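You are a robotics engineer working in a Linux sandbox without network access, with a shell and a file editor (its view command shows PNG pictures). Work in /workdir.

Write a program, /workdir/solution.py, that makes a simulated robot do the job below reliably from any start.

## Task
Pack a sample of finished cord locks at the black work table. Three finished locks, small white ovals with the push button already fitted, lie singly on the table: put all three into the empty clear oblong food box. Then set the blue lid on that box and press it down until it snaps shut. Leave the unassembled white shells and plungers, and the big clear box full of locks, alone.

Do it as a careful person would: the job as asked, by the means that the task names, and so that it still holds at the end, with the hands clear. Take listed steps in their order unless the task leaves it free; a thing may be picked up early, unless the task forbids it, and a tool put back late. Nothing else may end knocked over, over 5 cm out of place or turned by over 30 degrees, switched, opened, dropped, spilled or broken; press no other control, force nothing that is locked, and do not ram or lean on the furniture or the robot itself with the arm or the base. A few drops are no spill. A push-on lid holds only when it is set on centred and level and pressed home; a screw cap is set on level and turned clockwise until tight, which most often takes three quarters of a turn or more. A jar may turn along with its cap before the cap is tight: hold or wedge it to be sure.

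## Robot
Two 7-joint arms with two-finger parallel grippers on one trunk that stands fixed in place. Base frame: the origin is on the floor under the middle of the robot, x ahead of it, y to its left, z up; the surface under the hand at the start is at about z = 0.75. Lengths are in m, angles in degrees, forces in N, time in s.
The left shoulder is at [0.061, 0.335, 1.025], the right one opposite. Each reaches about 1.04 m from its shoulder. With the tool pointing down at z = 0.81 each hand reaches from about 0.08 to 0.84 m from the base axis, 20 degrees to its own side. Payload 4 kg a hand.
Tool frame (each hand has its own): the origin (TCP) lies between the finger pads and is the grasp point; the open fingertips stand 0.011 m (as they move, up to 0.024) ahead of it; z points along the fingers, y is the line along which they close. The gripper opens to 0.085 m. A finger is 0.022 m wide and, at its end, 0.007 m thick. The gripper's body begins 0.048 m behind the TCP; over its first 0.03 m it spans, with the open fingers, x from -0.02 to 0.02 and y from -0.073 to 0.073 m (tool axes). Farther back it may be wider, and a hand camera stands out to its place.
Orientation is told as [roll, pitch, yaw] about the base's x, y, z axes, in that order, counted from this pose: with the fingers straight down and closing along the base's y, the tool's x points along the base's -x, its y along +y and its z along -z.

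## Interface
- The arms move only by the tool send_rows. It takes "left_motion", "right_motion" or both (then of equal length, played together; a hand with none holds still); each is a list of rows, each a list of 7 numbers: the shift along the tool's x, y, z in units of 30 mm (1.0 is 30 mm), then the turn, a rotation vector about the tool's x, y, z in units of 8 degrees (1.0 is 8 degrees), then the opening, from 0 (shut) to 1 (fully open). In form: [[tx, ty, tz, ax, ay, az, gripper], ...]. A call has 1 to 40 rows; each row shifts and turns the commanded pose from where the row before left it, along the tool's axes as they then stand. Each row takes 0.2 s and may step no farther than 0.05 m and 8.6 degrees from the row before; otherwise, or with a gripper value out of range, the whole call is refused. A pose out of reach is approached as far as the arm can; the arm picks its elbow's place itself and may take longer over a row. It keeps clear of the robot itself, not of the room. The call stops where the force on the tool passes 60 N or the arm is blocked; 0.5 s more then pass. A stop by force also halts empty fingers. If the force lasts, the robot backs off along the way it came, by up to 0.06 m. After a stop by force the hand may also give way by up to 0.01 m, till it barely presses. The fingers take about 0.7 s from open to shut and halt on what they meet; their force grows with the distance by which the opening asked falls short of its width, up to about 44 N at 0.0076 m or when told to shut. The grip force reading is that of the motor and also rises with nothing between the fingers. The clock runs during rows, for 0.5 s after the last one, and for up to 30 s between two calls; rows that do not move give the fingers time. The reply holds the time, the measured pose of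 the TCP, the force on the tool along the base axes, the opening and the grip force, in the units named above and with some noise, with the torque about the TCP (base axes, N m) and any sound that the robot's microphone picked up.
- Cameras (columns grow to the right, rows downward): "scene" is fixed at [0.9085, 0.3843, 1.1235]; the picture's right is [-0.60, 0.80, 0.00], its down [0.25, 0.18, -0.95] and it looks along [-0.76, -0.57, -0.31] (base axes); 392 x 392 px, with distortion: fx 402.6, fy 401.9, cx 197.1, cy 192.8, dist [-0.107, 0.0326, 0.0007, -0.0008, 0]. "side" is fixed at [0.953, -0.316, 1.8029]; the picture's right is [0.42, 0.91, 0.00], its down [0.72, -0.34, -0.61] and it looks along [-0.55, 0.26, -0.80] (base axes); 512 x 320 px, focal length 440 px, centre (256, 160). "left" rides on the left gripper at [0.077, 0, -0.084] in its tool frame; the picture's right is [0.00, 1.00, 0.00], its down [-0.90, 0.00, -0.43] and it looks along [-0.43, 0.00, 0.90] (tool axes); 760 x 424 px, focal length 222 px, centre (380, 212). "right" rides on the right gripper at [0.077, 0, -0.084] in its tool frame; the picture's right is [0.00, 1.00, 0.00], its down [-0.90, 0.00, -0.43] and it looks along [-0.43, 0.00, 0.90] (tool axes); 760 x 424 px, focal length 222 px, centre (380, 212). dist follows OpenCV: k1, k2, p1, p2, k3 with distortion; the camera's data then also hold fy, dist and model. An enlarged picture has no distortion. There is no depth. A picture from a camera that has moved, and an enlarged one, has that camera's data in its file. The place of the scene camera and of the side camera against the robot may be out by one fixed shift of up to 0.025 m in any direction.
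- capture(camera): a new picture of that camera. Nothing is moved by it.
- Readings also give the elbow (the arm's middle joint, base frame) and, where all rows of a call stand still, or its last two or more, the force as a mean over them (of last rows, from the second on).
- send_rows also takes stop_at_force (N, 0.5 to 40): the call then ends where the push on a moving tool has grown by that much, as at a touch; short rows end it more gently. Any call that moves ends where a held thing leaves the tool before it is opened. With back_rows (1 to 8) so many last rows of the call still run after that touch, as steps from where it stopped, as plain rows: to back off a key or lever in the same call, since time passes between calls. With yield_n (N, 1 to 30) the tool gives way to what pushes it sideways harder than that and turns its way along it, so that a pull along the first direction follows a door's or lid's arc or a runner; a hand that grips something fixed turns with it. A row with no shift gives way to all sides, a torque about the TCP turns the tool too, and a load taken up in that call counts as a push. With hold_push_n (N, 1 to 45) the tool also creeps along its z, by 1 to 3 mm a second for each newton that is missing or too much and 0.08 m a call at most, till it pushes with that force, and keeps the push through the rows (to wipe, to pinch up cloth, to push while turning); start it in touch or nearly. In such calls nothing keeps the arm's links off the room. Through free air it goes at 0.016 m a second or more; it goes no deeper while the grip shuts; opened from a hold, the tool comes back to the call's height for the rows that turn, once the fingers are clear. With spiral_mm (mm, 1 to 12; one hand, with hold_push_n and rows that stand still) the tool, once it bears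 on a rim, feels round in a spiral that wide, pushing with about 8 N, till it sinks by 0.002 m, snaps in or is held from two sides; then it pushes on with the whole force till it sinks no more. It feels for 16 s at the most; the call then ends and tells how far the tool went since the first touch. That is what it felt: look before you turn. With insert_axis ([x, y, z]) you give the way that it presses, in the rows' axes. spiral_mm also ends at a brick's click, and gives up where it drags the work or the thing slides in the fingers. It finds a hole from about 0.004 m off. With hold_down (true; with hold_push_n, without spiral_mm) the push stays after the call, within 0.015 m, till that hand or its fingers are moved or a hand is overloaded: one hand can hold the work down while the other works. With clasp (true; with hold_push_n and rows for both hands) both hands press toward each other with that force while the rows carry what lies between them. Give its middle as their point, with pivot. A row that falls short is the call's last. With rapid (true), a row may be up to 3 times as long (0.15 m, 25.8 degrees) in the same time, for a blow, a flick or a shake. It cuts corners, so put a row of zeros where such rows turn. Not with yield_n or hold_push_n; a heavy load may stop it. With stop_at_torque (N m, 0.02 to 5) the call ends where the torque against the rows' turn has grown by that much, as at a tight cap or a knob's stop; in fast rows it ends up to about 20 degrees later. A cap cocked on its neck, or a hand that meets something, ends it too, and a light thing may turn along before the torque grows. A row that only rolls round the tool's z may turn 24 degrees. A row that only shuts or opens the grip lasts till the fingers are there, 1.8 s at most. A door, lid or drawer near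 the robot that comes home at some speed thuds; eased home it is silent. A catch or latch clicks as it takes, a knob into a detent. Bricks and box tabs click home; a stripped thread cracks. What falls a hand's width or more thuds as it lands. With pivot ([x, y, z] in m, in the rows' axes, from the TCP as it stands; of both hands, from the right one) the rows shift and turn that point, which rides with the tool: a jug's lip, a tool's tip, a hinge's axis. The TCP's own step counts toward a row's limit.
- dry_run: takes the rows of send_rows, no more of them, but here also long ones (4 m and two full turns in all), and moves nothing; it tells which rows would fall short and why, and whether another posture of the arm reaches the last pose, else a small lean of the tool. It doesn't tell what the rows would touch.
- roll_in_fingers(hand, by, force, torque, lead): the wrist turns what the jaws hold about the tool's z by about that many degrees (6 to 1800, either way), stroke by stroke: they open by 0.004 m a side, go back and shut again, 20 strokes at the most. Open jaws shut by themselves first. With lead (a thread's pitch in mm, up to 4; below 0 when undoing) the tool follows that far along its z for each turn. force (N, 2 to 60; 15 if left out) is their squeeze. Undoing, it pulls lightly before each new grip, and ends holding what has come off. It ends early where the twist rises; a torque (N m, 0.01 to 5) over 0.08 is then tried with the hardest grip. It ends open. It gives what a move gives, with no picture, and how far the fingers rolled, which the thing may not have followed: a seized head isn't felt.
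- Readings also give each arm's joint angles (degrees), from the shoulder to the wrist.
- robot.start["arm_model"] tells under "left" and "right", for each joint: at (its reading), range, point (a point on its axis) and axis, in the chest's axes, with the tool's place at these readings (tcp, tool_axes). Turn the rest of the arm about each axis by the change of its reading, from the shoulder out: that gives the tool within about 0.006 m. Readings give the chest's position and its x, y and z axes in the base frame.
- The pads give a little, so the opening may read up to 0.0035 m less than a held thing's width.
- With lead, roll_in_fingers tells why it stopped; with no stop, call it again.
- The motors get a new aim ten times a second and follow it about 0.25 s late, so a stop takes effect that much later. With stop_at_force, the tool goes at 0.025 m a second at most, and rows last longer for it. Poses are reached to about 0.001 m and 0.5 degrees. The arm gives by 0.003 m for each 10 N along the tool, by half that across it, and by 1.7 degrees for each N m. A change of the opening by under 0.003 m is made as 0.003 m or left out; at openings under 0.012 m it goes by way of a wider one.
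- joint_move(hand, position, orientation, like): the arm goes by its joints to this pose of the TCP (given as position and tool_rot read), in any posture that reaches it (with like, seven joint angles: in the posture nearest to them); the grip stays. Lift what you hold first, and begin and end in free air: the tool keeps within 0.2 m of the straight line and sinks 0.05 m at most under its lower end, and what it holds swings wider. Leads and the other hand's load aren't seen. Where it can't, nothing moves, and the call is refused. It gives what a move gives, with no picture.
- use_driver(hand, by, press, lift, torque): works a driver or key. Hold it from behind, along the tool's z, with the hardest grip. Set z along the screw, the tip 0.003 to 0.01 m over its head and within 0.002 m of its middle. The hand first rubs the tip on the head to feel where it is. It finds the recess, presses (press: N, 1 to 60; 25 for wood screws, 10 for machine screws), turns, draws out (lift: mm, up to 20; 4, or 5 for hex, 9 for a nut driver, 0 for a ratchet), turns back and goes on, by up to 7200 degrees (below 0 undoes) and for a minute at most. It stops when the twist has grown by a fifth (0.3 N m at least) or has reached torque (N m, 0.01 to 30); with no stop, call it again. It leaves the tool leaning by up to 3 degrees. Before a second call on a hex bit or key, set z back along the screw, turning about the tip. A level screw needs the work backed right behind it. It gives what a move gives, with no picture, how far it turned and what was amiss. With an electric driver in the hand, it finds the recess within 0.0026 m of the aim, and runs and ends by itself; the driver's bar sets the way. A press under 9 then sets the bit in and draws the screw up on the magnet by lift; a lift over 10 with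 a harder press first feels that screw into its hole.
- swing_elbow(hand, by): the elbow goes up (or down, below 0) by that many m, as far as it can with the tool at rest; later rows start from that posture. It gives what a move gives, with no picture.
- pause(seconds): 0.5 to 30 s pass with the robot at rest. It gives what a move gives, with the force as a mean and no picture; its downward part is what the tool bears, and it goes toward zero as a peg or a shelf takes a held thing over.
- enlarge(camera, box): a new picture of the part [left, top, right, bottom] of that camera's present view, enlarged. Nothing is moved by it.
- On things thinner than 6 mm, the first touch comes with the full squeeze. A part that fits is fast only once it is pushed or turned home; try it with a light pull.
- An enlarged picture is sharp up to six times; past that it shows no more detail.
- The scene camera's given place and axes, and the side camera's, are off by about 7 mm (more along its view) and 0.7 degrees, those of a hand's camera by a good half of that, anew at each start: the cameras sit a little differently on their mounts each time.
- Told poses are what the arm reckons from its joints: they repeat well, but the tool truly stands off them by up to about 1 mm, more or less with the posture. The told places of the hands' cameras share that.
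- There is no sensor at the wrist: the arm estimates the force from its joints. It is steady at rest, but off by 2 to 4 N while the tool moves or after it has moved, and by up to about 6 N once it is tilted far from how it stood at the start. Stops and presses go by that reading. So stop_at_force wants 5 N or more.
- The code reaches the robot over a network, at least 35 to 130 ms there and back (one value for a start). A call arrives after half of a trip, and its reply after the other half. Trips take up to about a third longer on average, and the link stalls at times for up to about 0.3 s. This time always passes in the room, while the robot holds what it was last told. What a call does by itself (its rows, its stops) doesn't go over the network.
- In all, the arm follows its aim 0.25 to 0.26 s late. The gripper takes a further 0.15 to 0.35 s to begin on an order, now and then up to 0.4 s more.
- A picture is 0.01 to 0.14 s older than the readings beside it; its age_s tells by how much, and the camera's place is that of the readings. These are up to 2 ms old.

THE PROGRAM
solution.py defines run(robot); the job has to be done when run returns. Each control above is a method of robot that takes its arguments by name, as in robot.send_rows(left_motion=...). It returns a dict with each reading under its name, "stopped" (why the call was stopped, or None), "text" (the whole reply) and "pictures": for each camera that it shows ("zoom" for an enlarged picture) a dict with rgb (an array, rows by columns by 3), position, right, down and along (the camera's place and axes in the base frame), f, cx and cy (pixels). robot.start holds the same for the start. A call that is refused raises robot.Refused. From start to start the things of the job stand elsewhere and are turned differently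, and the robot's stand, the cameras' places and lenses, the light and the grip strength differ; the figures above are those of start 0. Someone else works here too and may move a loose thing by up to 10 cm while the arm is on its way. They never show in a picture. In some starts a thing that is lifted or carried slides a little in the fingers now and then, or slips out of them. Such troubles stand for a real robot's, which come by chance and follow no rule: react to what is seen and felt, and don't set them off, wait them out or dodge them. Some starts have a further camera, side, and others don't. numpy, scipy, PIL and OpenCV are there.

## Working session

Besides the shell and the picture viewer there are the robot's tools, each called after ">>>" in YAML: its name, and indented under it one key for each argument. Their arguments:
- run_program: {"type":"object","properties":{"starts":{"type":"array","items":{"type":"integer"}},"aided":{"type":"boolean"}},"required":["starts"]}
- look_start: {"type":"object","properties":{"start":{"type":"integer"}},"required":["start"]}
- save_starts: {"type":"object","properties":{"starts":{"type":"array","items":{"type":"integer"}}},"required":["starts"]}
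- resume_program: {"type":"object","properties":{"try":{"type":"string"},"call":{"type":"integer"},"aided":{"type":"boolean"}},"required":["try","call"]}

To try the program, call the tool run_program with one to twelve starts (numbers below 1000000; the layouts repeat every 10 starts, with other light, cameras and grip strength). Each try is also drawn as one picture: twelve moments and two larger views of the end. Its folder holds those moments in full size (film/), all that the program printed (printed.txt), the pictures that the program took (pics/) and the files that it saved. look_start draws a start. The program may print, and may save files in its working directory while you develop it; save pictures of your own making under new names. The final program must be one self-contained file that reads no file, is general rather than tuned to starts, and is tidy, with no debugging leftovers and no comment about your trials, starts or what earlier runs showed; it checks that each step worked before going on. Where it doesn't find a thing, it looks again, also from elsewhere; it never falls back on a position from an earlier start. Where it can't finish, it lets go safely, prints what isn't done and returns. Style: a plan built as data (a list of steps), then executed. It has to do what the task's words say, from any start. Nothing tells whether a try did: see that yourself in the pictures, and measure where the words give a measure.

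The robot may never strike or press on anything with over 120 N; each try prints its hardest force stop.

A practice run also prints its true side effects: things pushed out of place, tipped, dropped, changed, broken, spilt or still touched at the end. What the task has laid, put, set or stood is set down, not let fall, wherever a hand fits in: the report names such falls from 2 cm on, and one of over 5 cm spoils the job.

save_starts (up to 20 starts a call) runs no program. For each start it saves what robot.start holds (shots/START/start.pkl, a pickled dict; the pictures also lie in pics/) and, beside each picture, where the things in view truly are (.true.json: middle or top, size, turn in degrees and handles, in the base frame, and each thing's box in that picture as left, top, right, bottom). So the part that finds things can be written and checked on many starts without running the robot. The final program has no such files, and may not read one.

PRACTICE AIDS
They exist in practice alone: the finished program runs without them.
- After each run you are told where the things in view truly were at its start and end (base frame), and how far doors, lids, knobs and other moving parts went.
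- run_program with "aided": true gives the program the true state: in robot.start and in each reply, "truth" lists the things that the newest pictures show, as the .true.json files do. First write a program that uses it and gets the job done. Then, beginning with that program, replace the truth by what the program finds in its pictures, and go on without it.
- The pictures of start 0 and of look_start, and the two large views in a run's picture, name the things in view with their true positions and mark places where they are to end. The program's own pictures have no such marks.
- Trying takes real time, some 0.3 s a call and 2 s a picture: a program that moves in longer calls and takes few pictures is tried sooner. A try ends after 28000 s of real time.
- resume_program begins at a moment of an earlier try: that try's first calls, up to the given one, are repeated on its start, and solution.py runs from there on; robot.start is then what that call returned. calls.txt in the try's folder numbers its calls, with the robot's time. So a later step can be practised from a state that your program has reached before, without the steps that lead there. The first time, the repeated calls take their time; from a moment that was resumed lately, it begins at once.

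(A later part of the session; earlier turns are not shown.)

```bash
cd /workdir && awk 'length>100' dev/sol.py; wc -l dev/sol.py; cat build.sh; sed -n 1,420p dev/sol.py
```

```text
1209 dev/sol.py
#!/bin/bash
cd /workdir
if [ "$1" = final ]; then cp dev/sol.py solution.py; else cat dev/sol.py dev/trace.py "$@" > solution.py; fi
mkdir -p /tmp/chk && cd /tmp/chk && cp /workdir/solution.py . && python3 -c "import solution" && echo built
"""Pack three finished cord locks into the food box, set the lid on and press it shut.

Everything is found with the hand cameras. Each hand first works out how its camera really
sits, from several views of the box's rim. Lengths are in m and angles in degrees, except
where a name or a comment says mm.
"""
from contextlib import suppress
from functools import partial
from itertools import product
from typing import Callable, NamedTuple

import cv2
import numpy as np
from scipy.optimize import least_squares
from scipy.spatial.transform import Rotation

MM = 0.001
UP = np.array([0.0, 0.0, 1.0])
DOWN = np.diag([-1.0, 1.0, -1.0])   # tool axes with the fingers down, at yaw 0

# The robot
ROUGH_TABLE = 0.75
SHOULDER = np.array([0.061, 0.335])
REACH = 0.72                        # level distance of the wrist from the shoulder
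EASY_REACH = 0.45
EASY_JOINTS = [-45, -2, -25, 108, 0, 74, 155]       # of a parked arm
FULL_OPENING = 0.085
FINGERTIP = 0.0246                  # ahead of the TCP, fingers nearly shut
WRIST = 0.31                        # behind the TCP
TOUCH = 6.0                         # N
FINGER = [(0.011, 0.02, 0.024), (0.015, 0.045, -0.015), (0.015, 0.059, -0.033)]     # its outline
GRIPPER = np.array([(i * x, j * y, z) for i in (1, -1) for j in (1, -1) for x, y, z in FINGER])

# The things. The box's frame lies in the middle of its rim. The lid's lies in the middle of
# its skirt's lower edge, with x toward the tab that hangs lowest. A lock's x is its button's way.
LOCKS = 3
BOX_HEIGHT = 0.061
BOX_DEPTH = 0.057
LOCK_MIDDLE = 0.004                 # over what it lies on
LID_SEAT = 0.0085                   # how far the skirt of a seated lid reaches below the rim
LID_RECESS = 0.0134                 # height of the floor of the lid's top
LID_RIDGE = 0.0428                  # from the lid's middle to the ridge along its long side
HOVER = 0.028                       # how high over the rim the lid is carried
SLOTS = [(-0.019, -0.0145), (0.019, 0.0145), (0.019, -0.0145), (-0.019, 0.0145)]

# Camera places (x, y, yaw) from which the left hand searches; mirrored for the right one.
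LOOKOUTS = [(0.35, 0.12, 20), (0.52, 0.10, 110), (0.36, 0.36, 50), (0.30, 0.02, 120),
            (0.50, 0.30, 190)]

# The hand's (yaw, height, roll) for the views of the box that calibrate its camera, and spares.
SURVEY = [(190, 0.25, 0), (100, 0.2, 22), (100, 0.2, -22), (20, 0.25, 0), (55, 0.22, -20),
          (145, 0.22, 20)]

# The lid fits with half a millimetre to spare, so it is hooked on and drags the light box
# into line: first by its far side, then by its tab end. Each stage gives its rows, then the
# leading corner's overhang along and across and its depth (mm), then the lid's roll and pitch.
HOOK = [(0, 5, 5, -8, 8, 3.5), (5, 5, 5, 7, 8, 3.5), (6, 5, -3, 7, 8, 3.5),
        (4, 5, -4, 5.5, 4, 2.9), (8, 5, -6, 5.5, 0, 2.9), (1, 5, -5.6, 6, 0, 3.5),
        (7, -4.5, -5.6, 6, 0, 3.5), (8, -6.5, -5.6, 4.5, 0, 0), (1, -6.5, -5.6, 5.5, 0, 0)]


class Setback(Exception):
    """Something did not go as expected; the step may be tried again."""


def expect(condition, otherwise):
    if not condition:
        raise Setback(otherwise)


# ---------------------------------------------------------------- geometry

def turn(x=0.0, y=0.0, z=0.0):
    return Rotation.from_rotvec([x, y, z], degrees=True).as_matrix()


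def turn_vector(axes):
    return Rotation.from_matrix(axes).as_rotvec(degrees=True)


def wrap(angle, period=360.0):
    return (angle + period / 2) % period - period / 2


def yaw_of(axes):
    return np.degrees(np.arctan2(axes[1, 0] - axes[0, 1], axes[0, 0] + axes[1, 1]))


def apart(a, b):
    """Distance as seen from above."""
    return np.linalg.norm(np.subtract(a[:2], b[:2]))


def among(place, others):
    return any(apart(place, other) < 0.01 for other in others)


def crossing(eyes, marks):
    """The point nearest to the lines from the eyes through the marks."""
    ways = [(mark - eye) / np.linalg.norm(mark - eye) for eye, mark in zip(eyes, marks)]
    across = [np.eye(3) - np.outer(way, way) for way in ways]
    return np.linalg.lstsq(sum(across), sum(a @ eye for a, eye in zip(across, eyes)))[0]


class Pose(NamedTuple):
    place: np.ndarray
    axes: np.ndarray = np.eye(3)

    @property
    def yaw(self):
        return yaw_of(self.axes)

    @property
    def tilt(self):
        return np.degrees(np.arccos(min(1.0, abs(self.axes[2, 2]))))

    def carry(self, points):
        return np.asarray(points) @ self.axes.T + self.place

    def local(self, points):
        return (np.asarray(points) - self.place) @ self.axes

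    def __matmul__(self, other):
        return Pose(self.carry(other.place), self.axes @ other.axes)

    def inverse(self):
        return Pose(-self.place @ self.axes, self.axes.T)

    def moved(self, x=0.0, y=0.0, z=0.0):
        """Shifted along its own axes."""
        return Pose(self.carry([x, y, z]), self.axes)

    def turned(self, x=0.0, y=0.0, z=0.0):
        """Turned about its own axes."""
        return Pose(self.place, self.axes @ turn(x, y, z))

    def nudged(self, by):
        """Shifted by three numbers in mm and turned by three more."""
        return self.moved(*(MM * by[:3])).turned(*by[3:])

    def at_height(self, z):
        return Pose(np.array([*self.place[:2], z]), self.axes)

    def facing(self, yaw):
        """Itself or its half turn, whichever points nearer to that yaw."""
        return self if abs(wrap(self.yaw - yaw)) <= 90 else self.turned(z=180)

    def near(self, other, distance, angle):
        return (np.linalg.norm(self.place - other.place) < distance
                and np.linalg.norm(turn_vector(self.axes.T @ other.axes)) < angle)


ORIGIN = Pose(np.zeros(3))


def pointing_down(place, yaw):
    return Pose(np.array(place, float), turn(z=yaw) @ DOWN)


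# ---------------------------------------------------------------- pictures

def camera_of(picture):
    axes = np.array([picture[key] for key in ("right", "down", "along")]).T
    return Pose(np.array(picture["position"]), Rotation.from_matrix(axes).as_matrix())


def sample(image, pixels):
    return cv2.remap(image, pixels.astype(np.float32), None, cv2.INTER_LINEAR,
                     borderMode=cv2.BORDER_REPLICATE)


def brightness(rgb):
    return np.log(rgb.mean(-1) + 15)


def blueness(rgb):
    return (rgb[..., 2] - 0.6 * rgb[..., 0]) / 100


def is_blue(rgb):
    red, green, blue = np.moveaxis(rgb, -1, 0)
    return (blue > 1.35 * red + 12) & (blue > 1.15 * green) & (green > 1.08 * red)


class View:
    """A hand camera's picture; mount is the camera's true pose against the told one."""

    def __init__(self, picture, mount, finger_gap):
        self.rgb = picture["rgb"].astype(np.float32)
        self.told = camera_of(picture)
        self.camera = self.told @ mount
        self.f = picture["f"]
        self.centre = np.array([picture["cx"], picture["cy"]]) - 0.5
        self.size = np.array(self.rgb.shape[1::-1])
        self.finger_gap = finger_gap

    def pixels(self, points, camera=None):
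        local = (camera or self.camera).local(points)
        return self.f * local[..., :2] / np.maximum(local[..., 2:], MM) + self.centre

    def shows(self, pixels):
        """Which pixels lie in the picture and clear of the hand's own fingers."""
        u, v = np.moveaxis((pixels - self.centre) / self.f, -1, 0)
        clear = v < 0.06 + 0.6 * np.abs(np.abs(u) - (self.finger_gap / 2 + 0.004) / 0.12)
        return clear & np.all((pixels > 1) & (pixels < self.size - 2), axis=-1)


class Chart:
    """Part of a view, redrawn from straight above and true to scale at one height."""

    def __init__(self, view, middle, half, cell):
        self.cell = cell
        xs, ys = np.meshgrid(*(np.arange(-h, h, cell) for h in np.broadcast_to(half, 2)))
        self.points = np.dstack([xs, ys, 0 * xs]) + middle
        pixels = view.pixels(self.points)
        height = view.camera.place[2] - middle[2]
        shrink = view.f * cell / height
        self.rgb = sample(cv2.GaussianBlur(view.rgb, (0, 0), max(0.1, 0.4 * shrink)), pixels)
        steep = np.linalg.norm(self.points - view.camera.place, axis=-1) < 2 * height
        self.shown = view.shows(pixels) & steep


def disk(size):
    return cv2.getStructuringElement(cv2.MORPH_ELLIPSE, (int(size) | 1,) * 2)


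def likeness(image, pattern, mask):
    """Their normalised correlation under the mask, with the pattern centred on each pixel."""
    weight = (mask / mask.sum()).astype(np.float32)
    kernel = weight * (pattern - np.sum(weight * pattern))
    spread = np.abs(cv2.filter2D(image ** 2, -1, weight) - cv2.filter2D(image, -1, weight) ** 2)
    return cv2.filter2D(image, -1, kernel) / np.sqrt((spread + 1) * np.sum(kernel * pattern))


def peaks(score, least, spacing, most):
    """The highest cells of a score map that lie apart, as (score, row, column)."""
    score, found = score.copy(), []
    while len(found) < most:
        _, best, _, (column, row) = cv2.minMaxLoc(score)
        if best < least:
            break
        found.append((best, row, column))
        cv2.circle(score, (column, row), int(spacing), -1.0, -1)
    return found


# ---------------------------------------------------------------- fitting outlines

class Oblong:
    """A body with rounded corners, as rings of (length, width, corner radius, height) in mm.

    shade turns a picture into values that fall by more than `faint` across the body's edge;
    cover tells by its colour where something else hides the body.
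    """

    def __init__(self, rings, shade, faint, plain_ends, cover=None):
        self.shade, self.faint, self.cover = shade, faint, cover
        self.length, self.width, self.radius = MM * np.array(rings[0][:3])
        spots = [(t, s, 90 * s) for s in (1, -1) for t in np.linspace(-0.95, 0.95, 30)]
        spots += [(np.sign(180 - (a + 90) % 360), np.sign(180 - a), a)
                  for a in np.arange(4.5, 360, 9)]
        if plain_ends:
            spots += [(s, t, 90 - 90 * s) for s in (1, -1) for t in np.linspace(-0.9, 0.9, 16)]
        x, y, angle = np.array(spots).T
        self.normals = np.c_[np.cos(np.radians(angle)), np.sin(np.radians(angle)), 0 * x]
        self.rings = MM * np.array([
            np.c_[x * (length / 2 - r), y * (width / 2 - r), z + 0 * x] + r * self.normals
            for length, width, r, z in rings])

    def silhouette(self, eye):
        rays = self.rings - eye
        spread = np.sum(rays * self.normals, axis=-1) / np.abs(rays[..., 2])
        return self.rings[spread.argmax(0), np.arange(len(self.normals))]

    def outward(self, pose, points):
        """The level way to the points from the oblong that joins the corners' centres."""
        local = pose.local(points) * [1, 1, 0]
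        core = [self.length / 2 - self.radius, self.width / 2 - self.radius, 0]
        return (local - np.clip(local, np.negative(core), core)) @ pose.axes.T

    def gap(self, pose, points):
        """How far points lie outside the body, as seen from above."""
        return np.linalg.norm(self.outward(pose, points), axis=-1) - self.radius


BOX = Oblong([(162, 90, 26, -1.3), (143, 71, 17, -58)], brightness, 0.03,
             plain_ends=True, cover=is_blue)
LID = Oblong([(170, 98, 30, 0.5), (170, 98, 30, 14), (167, 95, 28.5, 16.3)], blueness, 0.1,
             plain_ends=False)


class Edges(NamedTuple):
    """Where points of an outline were seen: their pixels times gauge should come to level (mm)."""
    view: View
    points: np.ndarray
    gauge: np.ndarray
    level: np.ndarray
    sought: int

    def misses(self, pose, camera=None):
        pixels = self.view.pixels(pose.carry(self.points), camera)
        return np.sum(self.gauge * pixels, axis=1) - self.level

    def agreement(self, pose, camera=None, fewest=45):
        """The share of the points in view that lie where they should; too few count for less."""
        return np.sum(np.abs(self.misses(pose, camera)) < 0.8) / max(self.sought, fewest)


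def trace(shape, view, pose, reach):
    """Find the outermost edge within reach (mm) of each point of the expected outline."""
    points = shape.silhouette(pose.local(view.camera.place))
    here, outside, beside = (view.pixels(pose.carry(points + MM * step))
                             for step in (0, shape.normals, np.cross(UP, shape.normals)))
    tangent = beside - here
    normal = tangent[:, ::-1] * [1, -1] / (np.linalg.norm(tangent, axis=1, keepdims=True) + 1e-9)
    normal *= np.sign(np.sum(normal * (outside - here), axis=1, keepdims=True))
    scale = view.f * MM / np.maximum(view.camera.local(pose.carry(points))[:, 2:], 0.05)

    step = max(reach / 24, 0.12)
    step_pixels = step * np.median(scale)
    offsets = np.arange(-32, 33) * step
    lines = here[:, None] + offsets[:, None] * (normal * scale)[:, None]
    image = cv2.GaussianBlur(shape.shade(view.rgb), (0, 0), 0.7 * max(1, step_pixels))
    profile = np.mean([sample(image, lines + t * tangent[:, None])
                       for t in np.linspace(-1.2, 1.2, 5)], axis=0)
    span = int(np.clip(round(1 / step_pixels), 1, 6))
    fall = np.roll(profile, span, 1) - np.roll(profile, -span, 1)
    edge = (fall > np.roll(fall, 1, 1)) & (fall >= np.roll(fall, -1, 1))
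    edge &= (np.abs(offsets) <= reach) & view.shows(lines)
    edge &= fall > np.clip(0.4 * np.max(fall * edge, axis=1, keepdims=True),
                           shape.faint, 3 * shape.faint)

    sought = view.shows(here)
    if shape.cover:
        sought &= ~shape.cover(sample(view.rgb, here[None])[0])
    rows = np.flatnonzero(edge.any(1) & sought)
    at = len(offsets) - 1 - edge[rows, ::-1].argmax(1)
    before, top, after = (fall[rows, at + d] for d in (-1, 0, 1))
    offset = offsets[at] + step * 0.5 * (before - after) / (before - 2 * top + after)
    gauge = (normal / scale)[rows]
    level = np.sum(gauge * here[rows], axis=1) + offset
    return Edges(view, points[rows], gauge, level, sought.sum())


def settle(misses, slack, start, tolerance):
    """Robust least squares; slack tells how far each unknown is expected to stray from zero."""
    slack = np.asarray(slack, float)

    def cost(values):
        miss = misses(values) / tolerance
        return np.r_[0.3 * np.sign(miss) * np.sqrt(np.log1p(miss ** 2)), values / slack]

    return least_squares(cost, start, x_scale=slack, max_nfev=25, ftol=1e-4).x


def fit(shape, views, guess, slack, reaches, pivot=ORIGIN, fewest=45):
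    """The pose near guess that suits the views best, and the share of its outline that agrees."""
    def pose(change):
        return (guess @ pivot).nudged(change) @ pivot.inverse()

    best = np.zeros(6)
    for reach in reaches:
        traces = [trace(shape, view, pose(best), reach) for view in views]
        best = settle(lambda change: np.concatenate([t.misses(pose(change)) for t in traces]),
                      slack, best, max(reach / 5, 0.3))
    return pose(best), min(t.agreement(pose(best), fewest=fewest) for t in traces)


def fit_mount(traces, box):
    """The camera's mount and the box's pose that explain several views of the box at once."""
    def misses(change):
        pose, mount = box.nudged(change[:6]), ORIGIN.nudged(change[6:])
        return np.concatenate([t.misses(pose, t.view.told @ mount) for t in traces])

    box_slack, mount_slack = (30, 30, 15, 1e-3, 1e-3, 10), (5, 5, 7, 0.6, 0.6, 0.6)
    change = np.zeros(12)
    for tolerance in (5, 1, 0.3):
        change = settle(misses, box_slack + mount_slack, change, tolerance)
    pose, mount = box.nudged(change[:6]), ORIGIN.nudged(change[6:])
    return mount, pose, min(t.agreement(pose, t.view.told @ mount) for t in traces)


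# ---------------------------------------------------------------- spotting things

def guess_boxes(view, middle, half):
    """Poses within `half` of middle at which something like the box's rim shows."""
    chart = Chart(view, middle, np.add(half, 0.1), 2 * MM)
    shade = cv2.GaussianBlur(brightness(chart.rgb), (0, 0), 0.7)
    slope = np.dstack([cv2.Scharr(shade, -1, 1, 0), cv2.Scharr(shade, -1, 0, 1)]) / 32
    slope /= np.linalg.norm(slope, axis=-1, keepdims=True) + 0.025
    hidden = is_blue(chart.rgb) | ~chart.shown
    slope[cv2.dilate(hidden.astype(np.uint8), np.ones((5, 5))) > 0] = 0
    yaws, scores = np.arange(0, 180, 3), []
    for yaw in yaws:
        rim, normals = ((a @ turn(z=yaw).T)[:, :2] for a in (BOX.rings[0], BOX.normals))
        columns, rows = np.rint(rim / chart.cell + 47).astype(int).T
        kernel = np.zeros((95, 95, 2), np.float32)
        np.add.at(kernel, (rows, columns), -normals / len(rim))
        scores.append(sum(cv2.filter2D(slope[..., i], -1, kernel[..., i],
                                       borderType=cv2.BORDER_CONSTANT) for i in (0, 1)))
    scores = np.array(scores)
    return [Pose(chart.points[row, column], turn(z=yaws[scores[:, row, column].argmax()]))
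            for _, row, column in peaks(scores.max(0), 0.25, 25, 3)]


def fit_box(view, guesses, height_slack, least, fewest):
    """The best fit from these guesses, or None unless more than `least` of its outline agrees."""
    best = None
    for guess in guesses:
        slack = (15, 15, height_slack, 1e-3, 1e-3, 8)
        pose, agreement = fit(BOX, [view], guess, slack, (6, 4, 2, 1.5), fewest=fewest)
        if agreement > least:
            best, least = pose, agreement
        if agreement > 0.95:
            break
    return best


def spot_box(view, middle, half, height_slack):
    """The box's pose, or None; its rim may seem some height_slack (mm) higher or lower."""
```

```bash
cd /workdir && sed -n 420,830p dev/sol.py
```

```text
    """The box's pose, or None; its rim may seem some height_slack (mm) higher or lower."""
    lifts = np.outer((0, 1.2, -1.2), height_slack * MM * UP)
    guesses = (guess for lift in lifts for guess in guess_boxes(view, middle + lift, half))
    return fit_box(view, guesses, height_slack, 0.6, fewest=90)


def track_box(view, last, least):
    """The box's pose if it is still within a few centimetres of the last one, else None."""
    shifts = sorted(product(np.arange(-2, 3) * 0.01, repeat=2), key=np.linalg.norm)
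    return fit_box(view, (last.moved(*shift) for shift in shifts), 0.3, least, fewest=45)


def spot_lid(view, middle, half):
    """A rough, level pose of the largest blue thing, if it is large enough to be the lid."""
    chart = Chart(view, middle, half, 2 * MM)
    blue = (is_blue(chart.rgb) & chart.shown).astype(np.uint8)
    blue = cv2.morphologyEx(blue, cv2.MORPH_OPEN, np.ones((3, 3)))
    count, labels = cv2.connectedComponents(blue)
    points = max((chart.points[labels == label] for label in range(1, count)), key=len, default=[])
    if len(points) * chart.cell ** 2 < 0.3 * LID.length * LID.width:
        return None
    centre, size, yaw = cv2.minAreaRect(points[:, :2].astype(np.float32))
    return Pose(np.array([*centre, middle[2]]), turn(z=yaw + 90 * (size[1] > size[0])))


def lock_pattern(yaw, cell, button=True):
    """How a lock looks from above: an oval shell with two holes and a slot, and its button."""
    size = 2 * int(0.02 / cell) + 1
    xs, ys = np.meshgrid(*2 * [(np.arange(4 * size) - (4 * size - 1) / 2) * cell / 4 / MM])
    x, y, _ = np.moveaxis(np.dstack([xs, ys, 0 * xs]) @ turn(z=yaw), -1, 0)
    body = np.abs(x / 8.8) ** 2.4 + np.abs(y / 12.3) ** 2.4 < 1
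    body |= button & (x > 0) & (x < 13.6) & (np.abs(y) < 8.2)
    holes = (np.hypot(x - 0.5, np.abs(y) - 5) < 2.2) | ((np.abs(y) < 0.7) & (np.abs(x - 0.8) < 3))
    pattern = (body * (1 - 0.4 * holes)).astype(np.float32)
    return cv2.resize(pattern, (size, size), interpolation=cv2.INTER_AREA)


def match_lock(chart, pattern):
    """How well the pattern fits at each cell.

    From afar a lock has to lie by itself. Close up it may touch other things, but then its
    holes count too, which a spot of glare lacks.
    """
    white, body = chart.rgb.min(-1), (pattern > 0.25).astype(np.uint8)
    if chart.cell > MM:
        return likeness(white, pattern, np.ones_like(body))
    return (2 * likeness(white, pattern, cv2.dilate(body, disk(7)))
            + likeness(white, pattern, cv2.erode(body, disk(7)))) / 3


def spot_locks(view, middle, half, close):
    """Poses of white things that look more like a finished lock than a bare shell, best first."""
    cell, step, least, contrast = (0.6 * MM, 6, 0.6, 1.0) if close else (1.5 * MM, 10, 0.75, 1.3)
    chart = Chart(view, middle, np.add(half, 0.02), cell)
    yaws = np.arange(0, 360, step)
    patterns = [lock_pattern(yaw, cell) for yaw in yaws]
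    scores = np.array([match_lock(chart, pattern) for pattern in patterns])
    bare = [match_lock(chart, lock_pattern(yaw, cell, button=False)) for yaw in range(0, 180, 10)]
    bare = cv2.dilate(np.max(bare, axis=0), disk(0.008 / cell))
    shown = cv2.erode(chart.shown.astype(np.uint8), disk(0.024 / cell), borderValue=0)
    locks = []
    for score, row, column in peaks(scores.max(0) * shown, least, 0.014 / cell, 12):
        best = scores[:, row, column].argmax()
        patch = cv2.getRectSubPix(chart.rgb, patterns[best].shape, (column, row))
        body = np.median(patch[patterns[best] > 0.9], axis=0)
        ground = np.median(patch[patterns[best] < 0.1], axis=0)
        is_white = body.min() > max(0.7 * body.max(), contrast * ground.min())
        if is_white and score > bare[row, column]:
            locks.append(Pose(chart.points[row, column], turn(z=yaws[best])))
    return locks


def spot_blobs(view, middle, half):
    """Poses of light things as long as a lock, whatever their outline; y is their long way."""
    chart = Chart(view, middle, half, MM)
    white = cv2.morphologyEx(chart.rgb.min(-1), cv2.MORPH_OPEN, disk(5)).astype(np.uint8)
    ground, blobs = cv2.medianBlur(white, 41), []
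    for level in range(240, 40, -8):
        light = (white > level).astype(np.uint8)
        for outline in cv2.findContours(light, cv2.RETR_LIST, cv2.CHAIN_APPROX_SIMPLE)[0]:
            (column, row), (a, b), yaw = cv2.minAreaRect(outline)
            cell = int(row), int(column)
            if (19 < max(a, b) < 28 and 5.5 < min(a, b) < 24 and chart.shown[cell]
                    and white[cell] > level > 1.2 * ground[cell]
                    and not among(chart.points[cell], [blob.place for blob in blobs])):
                blobs.append(Pose(chart.points[cell], turn(z=yaw + 90 * (a > b))))
    return blobs


# ---------------------------------------------------------------- a hand

class Hand:
    def __init__(self, robot, name, side):
        self.robot, self.name, self.side = robot, name, side
        self.reading = robot.start
        self.yaw = yaw_of(self.pose.axes @ DOWN)    # counted on through whole turns
        self.opening = FULL_OPENING
        self.mount = ORIGIN
        self.rim_height = None                      # of the box, as the calibrated camera sees it
        self.held_width = None                      # least width while it holds something
        self.sounds = []
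        self.plain = View(robot.start["pictures"][name], ORIGIN, FULL_OPENING)
        self.eye = self.pose.inverse() @ self.plain.told

    @property
    def pose(self):
        angles = self.reading[self.name + "_tool_rot"]
        return Pose(np.array(self.reading[self.name + "_position"]),
                    Rotation.from_euler("xyz", angles, degrees=True).as_matrix() @ DOWN)

    @property
    def width(self):
        return self.reading[self.name + "_gripper_width"]

    @property
    def calibrated(self):
        return self.rim_height is not None

    @property
    def cramped(self):
        """The upper arm's roll drifts as the hand works, and in the end costs it its reach."""
        return abs(self.reading[self.name + "_joint angles"][2] - EASY_JOINTS[2]) > 80

    def call(self, control, **arguments):
        try:
            return control(**arguments)
        except self.robot.Refused as refusal:
            raise Setback(f"the robot refused ({refusal})") from refusal

    def stretch(self, place):
        return apart(place, SHOULDER * [1, self.side])

    def bearing(self, place):
        """The way from the shoulder to a place, counted outward from straight ahead."""
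        x, y = np.multiply(place[:2], [1, self.side]) - SHOULDER
        return np.degrees(np.arctan2(y, x))

    def easy_yaw(self, yaw, middle):
        """Of yaw and its opposite, the one that leaves the wrist more room."""
        return self.side * middle + wrap(yaw - self.side * middle, 180)

    def unwound(self, goal):
        """The goal's yaw by the short way round, unless that takes the wrist well past its end."""
        change = wrap(yaw_of(goal.axes @ DOWN) - self.yaw)
        wound = self.side * (self.yaw + change) - self.bearing(goal.place)
        turns = int(wound < -5) - int(wound > 365) if abs(change) > 10 else 0
        return self.yaw + change + 360 * self.side * turns

    def line(self, start, goal, step, about=np.zeros(3)):
        """Poses, one a row, that take the tool point `about` straight from start to goal."""
        yaws = self.yaw + wrap(yaw_of(start.axes @ DOWN) - self.yaw), self.unwound(goal)
        ends = np.array([[*pose.carry(about), *turn_vector(pose.axes @ DOWN @ turn(z=-yaw)), yaw]
                         for pose, yaw in zip((start, goal), yaws)])
        change = ends[1] - ends[0]
        rows = int(max(np.linalg.norm(change[:3]) / step, np.linalg.norm(change[3:]) / 7.5)) + 1
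        return [Pose(v[:3], turn(*v[3:6]) @ turn(z=v[6]) @ DOWN).moved(*-about)
                for v in np.linspace(*ends, rows + 1)[1:]]

    def follow(self, poses, rest=2, **options):
        """Run through the poses and rest; False if the call was stopped."""
        poses = [self.pose, *poses]
        steps = [a.inverse() @ b for a, b in zip(poses, poses[1:])] + [ORIGIN] * rest
        rows = [[*(step.place / 0.03), *(turn_vector(step.axes) / 8), self.opening / FULL_OPENING]
                for step in steps]
        for first in range(0, len(rows), 40):
            motion = {self.name + "_motion": np.array(rows[first:first + 40]).tolist()}
            self.reading = self.call(self.robot.send_rows, **motion, **options)
            self.sounds += [line for line in self.reading["text"].splitlines()
                            if line.startswith("heard")]
            if self.reading["stopped"]:
                break
        self.count_turns(poses)
        if self.held_width and self.width < self.held_width:
            self.held_width = None
            raise Setback("it slipped out of the fingers")
        return not self.reading["stopped"]

    def count_turns(self, poses):
        """Carry the yaw on along these poses, as far as the hand got."""
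        now = self.pose
        got = np.argmin([np.linalg.norm(pose.place - now.place)
                         + 0.1 * np.linalg.norm(pose.axes - now.axes) for pose in poses])
        yaw = self.yaw + sum(yaw_of(b.axes @ a.axes.T) for a, b in zip(poses[:got], poses[1:]))
        self.yaw = yaw + wrap(yaw_of(now.axes @ DOWN) - yaw)

    def move(self, goal, step=0.04, about=np.zeros(3)):
        """Go through free air; False if the goal is out of reach."""
        expect(self.follow(self.line(self.pose, goal, step, about)), "the arm was stopped")
        return self.pose.near(goal, 0.004, 2)

    def reach(self, goal, **options):
        expect(any(self.move(goal, **options) for _ in range(2)),
               "the place is out of the arm's reach")

    def feel_to(self, goal, step=0.002):
        """Go slowly, and slower at the end, till the goal or a touch; returns the way left.

        The force reading wavers, so a touch far from the goal counts only when it is felt twice.
        """
        for _ in range(2):
            way = goal.place - self.pose.place
            last = Pose(goal.place - way * min(1, 0.014 / (np.linalg.norm(way) + 1e-9)), goal.axes)
            poses = self.line(self.pose, last, 0.005) + self.line(last, goal, step)
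            self.follow(poses, stop_at_force=TOUCH)
            left = np.linalg.norm(goal.place - self.pose.place)
            if left < 0.014:
                break
        return left

    def rise_to(self, height):
        if self.pose.place[2] < height - 0.005:
            self.move(self.pose.at_height(height), step=0.025)

    def ease(self):
        """Bring a parked arm into its easy posture, with the hand staying where it is."""
        with suppress(self.robot.Refused):
            self.reading = self.robot.joint_move(
                hand=self.name, position=self.reading[self.name + "_position"],
                orientation=self.reading[self.name + "_tool_rot"], like=EASY_JOINTS)

    def grip(self, opening):
        self.held_width, self.opening = None, opening
        self.follow([], rest=3)

    def aim(self, target, yaw, height, aside=0.0, roll=0.0):
        """Put the camera over the target, with the fingers out of the way."""
        camera = pointing_down(target, yaw).moved(0.025, aside, -height).turned(x=roll)
        self.move(camera.moved(*-self.eye.place))

    def look(self, target=None, radius=None):
        """A new picture; with a target, enlarged to show that much of its surroundings."""
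        if target is not None:
            ring = [target + turn(z=angle) @ [radius, 0, 0] for angle in range(0, 360, 30)]
            pixels = self.plain.pixels(ring, self.pose @ self.eye @ self.mount)
            corners = np.clip([pixels.min(0), pixels.max(0)], 0, self.plain.size).astype(int)
            if np.all(corners[1] - corners[0] > 30):
                box = corners.ravel().tolist()
                reply = self.call(self.robot.enlarge, camera=self.name, box=box)
                return View(reply["pictures"]["zoom"], self.mount, self.width)
        reply = self.call(self.robot.capture, camera=self.name)
        return View(reply["pictures"][self.name], self.mount, self.width)


# ---------------------------------------------------------------- the job

def lid_grasp(side):
    """The tool's pose in the lid's frame when it pinches the ridge opposite the given side."""
    return pointing_down([0, -side * LID_RIDGE, LID_RECESS + FINGERTIP], 180)


def hook_pose(side, along, across, depth, roll, pitch):
    """The lid's pose in the box's frame at a stage of HOOK."""
    corner = MM * np.array([81 + along, side * (45 + across), -depth])
    return Pose(corner, turn(-side * roll, pitch)).moved(-0.0815, -side * 0.0455)


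class Job:
    def __init__(self, robot):
        self.hands = [Hand(robot, "right", -1), Hand(robot, "left", 1)]
        self.hand = self.hands[0]   # the one at work
        self.parked = None          # the one that is out of the way
        self.box = None
        self.box_home = None        # where it stood when the lid first came to it
        self.box_lost = False
        self.lid = None
        self.missed_side = None     # of the lid, if the last pinch failed
        self.losses = []            # where the hand was when a lock got away
        self.none_lie_flat = False  # a missing lock may lean or stand on edge
        self.packed = []            # places of the locks in the box's frame
        self.leads = []             # where further locks may lie
        self.dismissed = []         # leads that turned out to be something else
        self.taken_from = None      # the tool's pose when it took what it holds

    @property
    def table(self):
        return self.box.place[2] - BOX_HEIGHT if self.box else ROUGH_TABLE

    @property
    def travel_height(self):
        return self.table + BOX_HEIGHT + FINGERTIP + 0.035

    # ------------------------------------------------------------ hands

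    def park(self, hand):
        hand.rise_to(self.travel_height)
        hand.move(pointing_down([0.33, 0.42 * hand.side, self.table + 0.3], 45 * hand.side))

    def use(self, hand):
        other = self.hands[hand is self.hands[0]]
        if other is not self.parked:
            self.park(other)
        self.hand, self.parked = hand, other
        if hand.calibrated:
            self.box = self.box.at_height(hand.rim_height)
        if hand.cramped:
            self.park(hand)
            hand.ease()
        hand.rise_to(self.travel_height)
        return hand

    def hand_for(self, *places):
        """A hand whose wrist gets over all these places well, with its camera calibrated."""
        def effort(hand):
            strain = max(abs(hand.stretch(place) - EASY_REACH) for place in places)
            return strain - 0.13 * (hand is self.hand and strain < 0.17)

        hand = self.use(min(self.hands, key=effort))
        if not hand.calibrated:
            self.calibrate(hand)
        return hand

    def let_go(self):
        """Put back whatever is still held, and get the hand up."""
        hand = self.hand
        try:
            if hand.held_width:
                hand.rise_to(self.travel_height)
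                hand.move(self.taken_from.at_height(hand.pose.place[2]), step=0.025)
                hand.feel_to(self.taken_from.at_height(self.table + FINGERTIP - 0.002))
            hand.grip(min(hand.width + 0.012, FULL_OPENING))
            hand.rise_to(self.travel_height)
        except Setback as setback:
            print(f"While letting go: {setback}.")

    def clear(self):
        for hand in self.hands:
            try:
                self.park(hand)
            except Setback as setback:
                print(f"The {hand.name} hand is not parked: {setback}.")

    # ------------------------------------------------------------ looking

    def scout(self, last_seen=None):
        """Views from one place after another, first from over where a thing was last seen."""
        hands = sorted(self.hands, key=lambda hand: hand is not self.hand)
        spots = [(hand, x, hand.side * y, yaw) for hand in hands for x, y, yaw in LOOKOUTS]
        if last_seen is not None:
            hand = next((h for h in hands if h.stretch(last_seen) < REACH - 0.1), hands[1])
            spots = [(hand, *last_seen[:2], yaw) for yaw in (30, 120, 210)] + spots
        for hand, x, y, yaw in spots:
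            self.use(hand).opening = FULL_OPENING
            hand.aim([x, y, self.table], hand.side * yaw, 0.34)
            yield hand.look(), np.array([x + 0.1, y, self.table])

    def find_box(self):
        self.box_lost = True
        for view, middle in self.scout(self.box.place if self.box else None):
            height_slack = 2 if self.hand.calibrated else 12
            box = spot_box(view, middle + BOX_HEIGHT * UP, (0.3, 0.4), height_slack)
            if box:
                self.box, self.box_lost = box.at_height(self.table + BOX_HEIGHT), False
                return
        raise Setback("the box is nowhere to be seen")

    def expect_box(self, seen):
        self.box_lost = not seen
        expect(seen, "the box is not where it was")

    def calibrate(self, hand):
        """Look at the box with the hand turned and leant in various ways."""
        traces, hand.opening = [], FULL_OPENING
        for yaw, height, roll in SURVEY:
            if len(traces) < 4:
                hand.aim(self.box.place, hand.side * yaw, height, roll=roll)
                view = hand.look(self.box.place, 0.11)
                seen = spot_box(view, self.box.place, 0.03, 12)
                traces += [trace(BOX, view, seen.facing(self.box.yaw), 1.5)] if seen else []
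        self.expect_box(len(traces) == 4)
        mount, box, agreement = fit_mount(traces, self.box)
        self.expect_box(agreement > 0.6)
        hand.mount, hand.rim_height, self.box = mount, box.place[2], box

    def watch_box(self, approach, aside=0.0):
        """Make an approach that depends on the box's pose, till the box is seen to be there.

        If it has gone, the hand steps up, and that far aside, for a wider view.
        """
        hand = self.hand
        for least in (0.75, 0.7, 0.65, 0.65):
            approach()
            view = hand.look(self.box.place, 0.1)
            box = tracked = track_box(view, self.box, least)
            if not tracked:
                hand.move(hand.pose.moved(y=aside, z=-0.07))
                box = spot_box(hand.look(), self.box.place, 0.15, 0.3)
            self.expect_box(box)
            before, self.box = self.box, box.facing(self.box.yaw)
            if tracked and self.box.near(before, 0.008, 5):
                return view
        raise Setback("the box does not show clearly")

    # ------------------------------------------------------------ the locks

    def in_box(self, place):
        return BOX.gap(self.box, place) < -0.01

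    def note_packed(self, locks):
        for lock in locks:
            if self.in_box(lock.place) and not among(self.box.local(lock.place), self.packed):
                self.packed.append(self.box.local(lock.place))

    def look_into_box(self, yaw):
        hand = self.use(self.hand)
        if not hand.calibrated:
            self.calibrate(hand)
        view = self.watch_box(lambda: hand.aim(self.box.place, yaw, 0.2))
        floor = self.box.moved(z=LOCK_MIDDLE - BOX_DEPTH).place
        self.note_packed(spot_locks(view, floor, 0.07, close=True))

    def box_holds(self, number):
```

```bash
cd /workdir && sed -n 830,1300p dev/sol.py
```

```text
    def box_holds(self, number):
        """Whether that many locks show in the box; glare may hide one from one side."""
        first, self.packed = self.hand.yaw, []
        for yaw in (first, first + 90):
            try:
                self.look_into_box(self.hand.easy_yaw(yaw, 110))
            except Setback:
                self.find_box()
                self.look_into_box(self.hand.easy_yaw(yaw, 110))
            if len(self.packed) >= number:
                return True
        if self.none_lie_flat:
            self.note_packed(self.find_blobs(self.box.place)[0])
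        return len(self.packed) >= number

    def find_blobs(self, place):
        """Light things near there that, unlike glare, stay put in three views; and the last one."""
        hand = self.hand_for(place, self.box.place)
        middle, seen = np.array([*place[:2], self.table + 0.014]), []
        for aside in (0.06, -0.06, 0):
            hand.aim(middle, hand.side * 25, 0.27, aside)
            view = hand.look(middle, 0.13)
            blobs = spot_blobs(view, middle, 0.14)
            seen.append([blob.place for blob in blobs])
        return [blob for blob in blobs if all(among(blob.place, places) for places in seen)], view

    def follow_leads(self):
        """Look closely at each lead till one is a finished lock; returns it and that view."""
        while self.leads:
            self.leads.sort(key=lambda lead: lead[1] * self.hand.side < 0)
            lead = self.leads.pop(0)
            hand = self.hand_for(lead, self.box.place)
            hand.aim(lead, hand.side * 25, 0.21)
            view = hand.look(lead, 0.06)
            locks = spot_locks(view, lead, 0.025, close=True)
            if locks:
                return locks[0], view
            self.dismissed.append(lead)
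        return None

    def find_lock(self):
        found = self.follow_leads()
        if found:
            return found
        for view, middle in self.scout(self.losses[-1] if self.losses else None):
            locks = spot_locks(view, middle + LOCK_MIDDLE * UP, (0.35, 0.45), close=False)
            self.leads = [place for place, _ in locks
                          if min(hand.stretch(place) for hand in self.hands) < REACH
                          and not self.in_box(place) and not among(place, self.dismissed)]
            del self.leads[LOCKS - len(self.packed):]
            found = self.follow_leads()
            if found:
                return found
        self.dismissed, self.none_lie_flat = [], bool(self.losses)
        for loss in reversed(self.losses):
            blobs, view = self.find_blobs(loss)
            blobs = [blob for blob in blobs if not self.in_box(blob.place)]
            if blobs:
                return min(blobs, key=lambda blob: apart(blob.place, loss)), view
        raise Setback("no further finished lock is to be seen")

    def lock_grasp(self, lock, view):
        """A grasp with bare table under the fingers, and where to come down clear of the box.

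        The shell is rounded, so the fingertips take its ends level and right down on the table.
        To make room the hand may twist, keep to one side or come in from ahead or behind; only
        as a last resort does it close across the lock's button.
        """
        def lightness(points):
            return sample(view.rgb, view.pixels(points)[None]).max(-1)

        def grid(xs, ys, z):
            return np.array([[x, side * y, z] for x in xs for y in ys for side in (1, -1)])

        def overlap(pose):
            return max(0.0, MM - BOX.gap(self.box, pose.carry(knuckles)).min())

        def poses(twist, aside, ahead):
            tool = pointing_down(lock.place, self.hand.easy_yaw(lock.yaw + twist, easiest))
            tool = tool.at_height(self.table + FINGERTIP - 0.0005).moved(y=aside)
            return tool.moved(x=np.clip(ahead, -0.003, 0.003)), tool.moved(x=ahead)

        def cost(choice):
            twist, aside, ahead = choice
            grasp, entry = poses(*choice)
            clutter = np.mean(lightness(entry.carry(tips)) > 1.6 * bare_table)
            awkward = twists[twist] + abs(aside) / 0.01 + abs(ahead) / 0.03
            return overlap(entry) / 0.003 + overlap(grasp) / 0.006 + 25 * clutter + awkward

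        easiest = max(80, 100 + self.hand.bearing(lock.place))
        tips = grid(np.linspace(-0.012, 0.012, 7), (0.019, 0.0225, 0.026), 0.02)
        knuckles = grid((-0.015, 0.015), np.linspace(0, 0.054, 5), 0)
        around = [lock.turned(z=angle).carry([0.022, 0, 0]) for angle in range(0, 360, 10)]
        bare_table = np.percentile(lightness(around), 30)
        twists = {0: 0, 20: 1, -20: 1, 90: 5}
        choices = product(twists, (0, 0.003, -0.003), np.arange(-6, 7) * 0.004)
        return poses(*min(choices, key=cost))

    def pick_lock(self, lock, view):
        hand = self.hand
        grasp, entry = self.lock_grasp(lock, view)
        hand.opening = 0.037
        hand.reach(entry.at_height(self.travel_height))
        expect(hand.feel_to(entry) < 0.03, "something is in the fingers' way")
        if hand.reading["stopped"]:
            hand.move(hand.pose.moved(z=-MM))
        if apart(entry.place, grasp.place) > MM:
            hand.feel_to(grasp.at_height(hand.pose.place[2]))
        hand.grip(0.012)
        expect(0.016 < hand.width < 0.028, "the fingers missed the lock")
        hand.held_width, self.taken_from = 0.015, hand.pose
        hand.move(entry.at_height(self.travel_height), step=0.02)

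    def place_lock(self):
        hand = self.hand
        slot = max(SLOTS, key=lambda s: min((apart(s, other) for other in self.packed), default=1))

        def goal():
            """Leaning toward the box's middle keeps the knuckles off the rim."""
            spot = self.box.moved(*slot, -BOX_DEPTH - 0.001).turned(y=-6 * np.sign(slot[0]))
            across = hand.easy_yaw(self.box.yaw + 90, 90) - self.box.yaw
            return spot @ pointing_down(FINGERTIP * UP, across)

        self.watch_box(lambda: hand.reach(goal().at_height(self.travel_height)))
        hand.reach(goal().at_height(self.travel_height - 0.02))
        expect(hand.feel_to(goal()) < 0.018, "the lock met something on its way into the box")
        hand.grip(hand.width + 0.008)
        hand.rise_to(self.travel_height)

    def pack_lock(self, number):
        if len(self.packed) >= number:
            return
        lock, view = self.find_lock()
        try:
            self.pick_lock(lock, view)
            self.place_lock()
        except Setback:
            self.losses.append(self.hand.pose.place)
            raise

    # ------------------------------------------------------------ the lid

    def measure_lid(self, rough):
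        """The lid's full pose from two close views, or None if it is not about there."""
        hand = self.hand_for(rough.moved(z=WRIST).place, self.box.place)
        hand.opening = FULL_OPENING
        views, blobs = [], []
        for aside in (0.06, -0.06):
            hand.aim(rough.place, hand.easy_yaw(rough.yaw, 100), 0.23, aside)
            views.append(hand.look(rough.place, 0.125))
            blobs.append(spot_lid(views[-1], rough.place, 0.2))
            if not blobs[-1]:
                return None
        middle = crossing([view.camera.place for view in views], [blob.place for blob in blobs])
        for roll, pitch in ((0, 0), (25, 0), (-25, 0), (0, 20), (0, -20)):
            guess = Pose(middle, blobs[0].axes).turned(roll, pitch).moved(z=-0.009)
            lid, agreement = fit(LID, views, guess, (20, 20, 20, 25, 25, 15), (20, 12, 6, 3, 1.5))
            if agreement > 0.7:
                return lid
        return None

    def find_lid(self):
        lid = self.lid and self.measure_lid(self.lid)
        views = self.scout(self.lid.place if self.lid else None)
        while not lid:
            view, middle = next(views, (None, None))
            expect(view, "the lid is nowhere to be seen")
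            rough = spot_lid(view, middle + 0.017 * UP, (0.35, 0.45))
            lid = rough and self.measure_lid(rough)
        self.lid = lid.facing(self.lid.yaw) if self.lid else lid
        if self.lid_on_table() and self.lid.axes[2, 0] < -0.02:     # the tab props its end up
            self.lid = self.lid.turned(z=180)

    def lid_on_table(self):
        return self.lid.place[2] < self.table + 0.009

    def lid_on_seat(self):
        return abs(self.box.local(self.lid.place)[2] + LID_SEAT) < 0.003 and self.lid.tilt < 1.5

    def lid_is_seated(self):
        self.find_lid()
        return self.lid_on_seat()

    def seat(self):
        """The box's frame, turned so that its x is where the held lid's tab is to go."""
        hand = self.hand
        yaw = hand.easy_yaw(self.box.yaw, np.clip(hand.side * hand.yaw, 70, 210))
        return self.box.facing(yaw + 180)

    def lid_side(self):
        """The side of the lid that is to lie away from the fingers."""
        def merit(side):
            points = (self.lid @ lid_grasp(side)).carry(GRIPPER)
            off_box = np.maximum(BOX.gap(self.box, points), self.box.local(points)[:, 2])
            room = min(off_box.min(), points[:, 2].min() - self.table)
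            uphill = -side * self.lid.axes[2, 1] > 0.1
            homeward = side * self.box.facing(self.lid.yaw).local(home.place)[1] < 0
            return min(room, -0.005), side != self.missed_side, min(room, 0.002), uphill, homeward

        home = self.box_home or self.box
        return max((1, -1), key=merit)

    def see_lid(self, side, guess, slack):
        """The lid's pose, from a hand that is at its ridge."""
        ridge = Pose(np.array([0, -side * LID_RIDGE, LID_RECESS]))
        lid, agreement = fit(LID, [self.hand.look()], guess, slack, (14, 7, 3, 1.5), ridge)
        expect(agreement > 0.6, "the lid is not where it was")
        return lid

    def approach_ridge(self, side):
        """Get over the ridge, leaning like the lid or as nearly so as the arm can.

        Returns the grasp in the lid's frame.
        """
        inner_tip = Pose(np.array([0, -side * (LID_RIDGE - 0.01), LID_RECESS]))
        to_level = turn_vector(self.lid.axes.T @ turn(z=self.lid.yaw))
        for share in (0, 0.2, 0.4, 0.6):
            grasp = inner_tip.turned(*(share * to_level)) @ inner_tip.inverse() @ lid_grasp(side)
            above = (self.lid @ grasp).moved(z=-0.04)
            if self.hand.move(above.at_height(max(self.travel_height, above.place[2]))):
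                return grasp
        raise Setback("the lid is out of the arm's reach")

    def pinch_lid(self, side):
        """The ridge is low, so the fingers go right down; a lid that may rock is pressed less."""
        hand, self.missed_side = self.hand, side
        hand.opening = 0.026
        grasp = self.approach_ridge(side)
        short = hand.feel_to((self.lid @ grasp).moved(z=-0.012))
        expect(short < 0.004, "something is in the fingers' way")
        self.lid = self.see_lid(side, self.lid, (3, 3, 2, 2, 2, 2))
        for depth in (0.004, 0.005) if self.lid_on_table() else (0.002, 0.003, 0.004):
            short = hand.feel_to((self.lid @ grasp).moved(z=depth))
            expect(short < depth + 0.003, "the fingers did not get astride the lid's ridge")
            hand.grip(0.0)
            if 0.008 < hand.width < 0.015:
                hand.held_width, self.taken_from, self.missed_side = 0.006, hand.pose, None
                return
            hand.grip(0.026)
        raise Setback("the fingers missed the lid's ridge")

    def bring_lid(self, goal, held, step=0.03):
        """Move the lid, whose pose in the tool's frame is `held`."""
        self.hand.reach(goal @ held.inverse(), step=step, about=held.place)

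    def lift_lid(self, side):
        """Take it up level, and out from under the box's rim if it lies that close."""
        height = max(self.box.place[2] + HOVER, self.lid.place[2] + 0.02)
        place = self.lid.at_height(height).place
        gaps = BOX.gap(self.box, self.lid.carry(LID.rings[0]))
        if self.lid.place[2] < self.table + 0.045 and gaps.min() < 0.012:
            away = BOX.outward(self.box, place)
            place += 0.022 * away / (np.linalg.norm(away) + 1e-9)
        self.bring_lid(Pose(place, turn(z=self.lid.yaw)), lid_grasp(side).inverse(), step=0.012)

    def hook_lid(self, side):
        """Bring the held lid over the box and hook it on; False if it was stopped by a touch."""
        hand, held = self.hand, lid_grasp(side).inverse()
        hover = (-0.035, side * 0.015, HOVER)
        self.watch_box(lambda: self.bring_lid(self.seat().moved(*hover), held), -side * 0.12)
        held = hand.pose.inverse() @ self.see_lid(side, hand.pose @ held, (10, 1, 1.5, 5, 8, 3))
        seat = self.seat()
        start = seat @ hook_pose(side, *HOOK[0][1:])
        self.bring_lid(start.moved(z=0.012), held)
        self.bring_lid(start, held)
        stages = np.vstack([np.linspace(a[1:], b[1:], b[0] + 1)[1:]
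                            for a, b in zip(HOOK, HOOK[1:])])
        poses = [seat @ hook_pose(side, *stage) @ held.inverse() for stage in stages]
        return hand.follow(poses, rest=0, stop_at_force=TOUCH)

    def set_lid(self):
        self.find_lid()
        hand, side = self.hand, self.lid_side()
        self.pinch_lid(side)
        try:
            self.lift_lid(side)
            if not self.hook_lid(side):
                hand.rise_to(self.travel_height + 0.01)
                expect(self.hook_lid(side), "the lid caught on the rim")
            hand.grip(0.026)
        finally:
            self.box_home = self.box_home or self.box
            if not hand.held_width:
                self.lid = hand.pose @ lid_grasp(side).inverse()
        hand.rise_to(self.travel_height + 0.02)

    def lid_home(self):
        """Where the seated lid would be if the box had not moved."""
        return (self.box_home or self.box).facing(self.lid.yaw).at_height(self.lid.place[2])

    def box_is_home(self):
        return self.lid.near(self.lid_home(), 0.03, 20)

    def slide_box_home(self):
        """If the lid has shoved the box aside, draw it back by the lid."""
        if self.box_is_home():
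            return
        self.reseat_lid()
        hand = self.hand
        self.pinch_lid(self.lid_side())
        try:
            self.bring_lid(self.lid_home(), hand.pose.inverse() @ self.lid, step=0.006)
        finally:
            hand.grip(0.026)
        hand.rise_to(self.travel_height + 0.02)
        self.box, self.lid = self.box_home, self.lid_home()
        self.find_lid()

    def reseat_lid(self):
        if not self.lid_is_seated():
            self.set_lid()
            expect(self.lid_is_seated(), "the lid is not on its seat")

    def snapped(self):
        return any("snap" in sound for hand in self.hands for sound in hand.sounds)

    def press_lid(self):
        if not self.lid_on_seat():
            self.reseat_lid()
        hand = self.hand
        hand.opening = 0.0
        for along, force in ((0, 30), (0.04, 40), (-0.04, 40)):
            top = pointing_down(self.lid.carry([along, 0, LID_RECESS + FINGERTIP]),
                                hand.easy_yaw(self.lid.yaw, 100))
            hand.reach(top.moved(z=-0.02))
            short = hand.feel_to(top.moved(z=0.008), 0.001)
            expect(0.002 < short < 0.011, "the lid's top is not where it was")
            hand.follow([], rest=12, hold_push_n=force)
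            hand.rise_to(self.travel_height + 0.03)
            if self.snapped():
                return

    def lid_is_shut(self):
        return self.lid_is_seated() and self.snapped()


# ---------------------------------------------------------------- the plan

class Step(NamedTuple):
    what: str
    act: Callable
    worked: Callable
    tries: int


PLAN = [
    Step("find the food box", Job.find_box, partial(Job.box_holds, number=0), 3),
    *[Step(f"put lock {number} of {LOCKS} into the box", partial(Job.pack_lock, number=number),
           partial(Job.box_holds, number=number), 7) for number in range(1, LOCKS + 1)],
    Step("set the lid on the box", Job.set_lid, Job.lid_is_seated, 14),
    Step("see that the box is still in its place", Job.slide_box_home, Job.box_is_home, 4),
    Step("press the lid shut", Job.press_lid, Job.lid_is_shut, 5),
]


def attempt(job, action):
    try:
        if job.box_lost:
            job.find_box()
        return action(job)
    except Setback as setback:
        print(f"  Setback: {setback}.")
        job.let_go()
        return False


def run(robot):
    job = Job(robot)
    for done, step in enumerate(PLAN):
        print(f"Step: {step.what}.")
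        for _ in range(step.tries):
            attempt(job, step.act)
            if attempt(job, step.worked):
                break
        else:
            print("Not done: " + "; ".join(left.what for left in PLAN[done:]) + ".")
            break
    else:
        print("Done: the locks are in the box and its lid has snapped shut.")
    job.clear()
```

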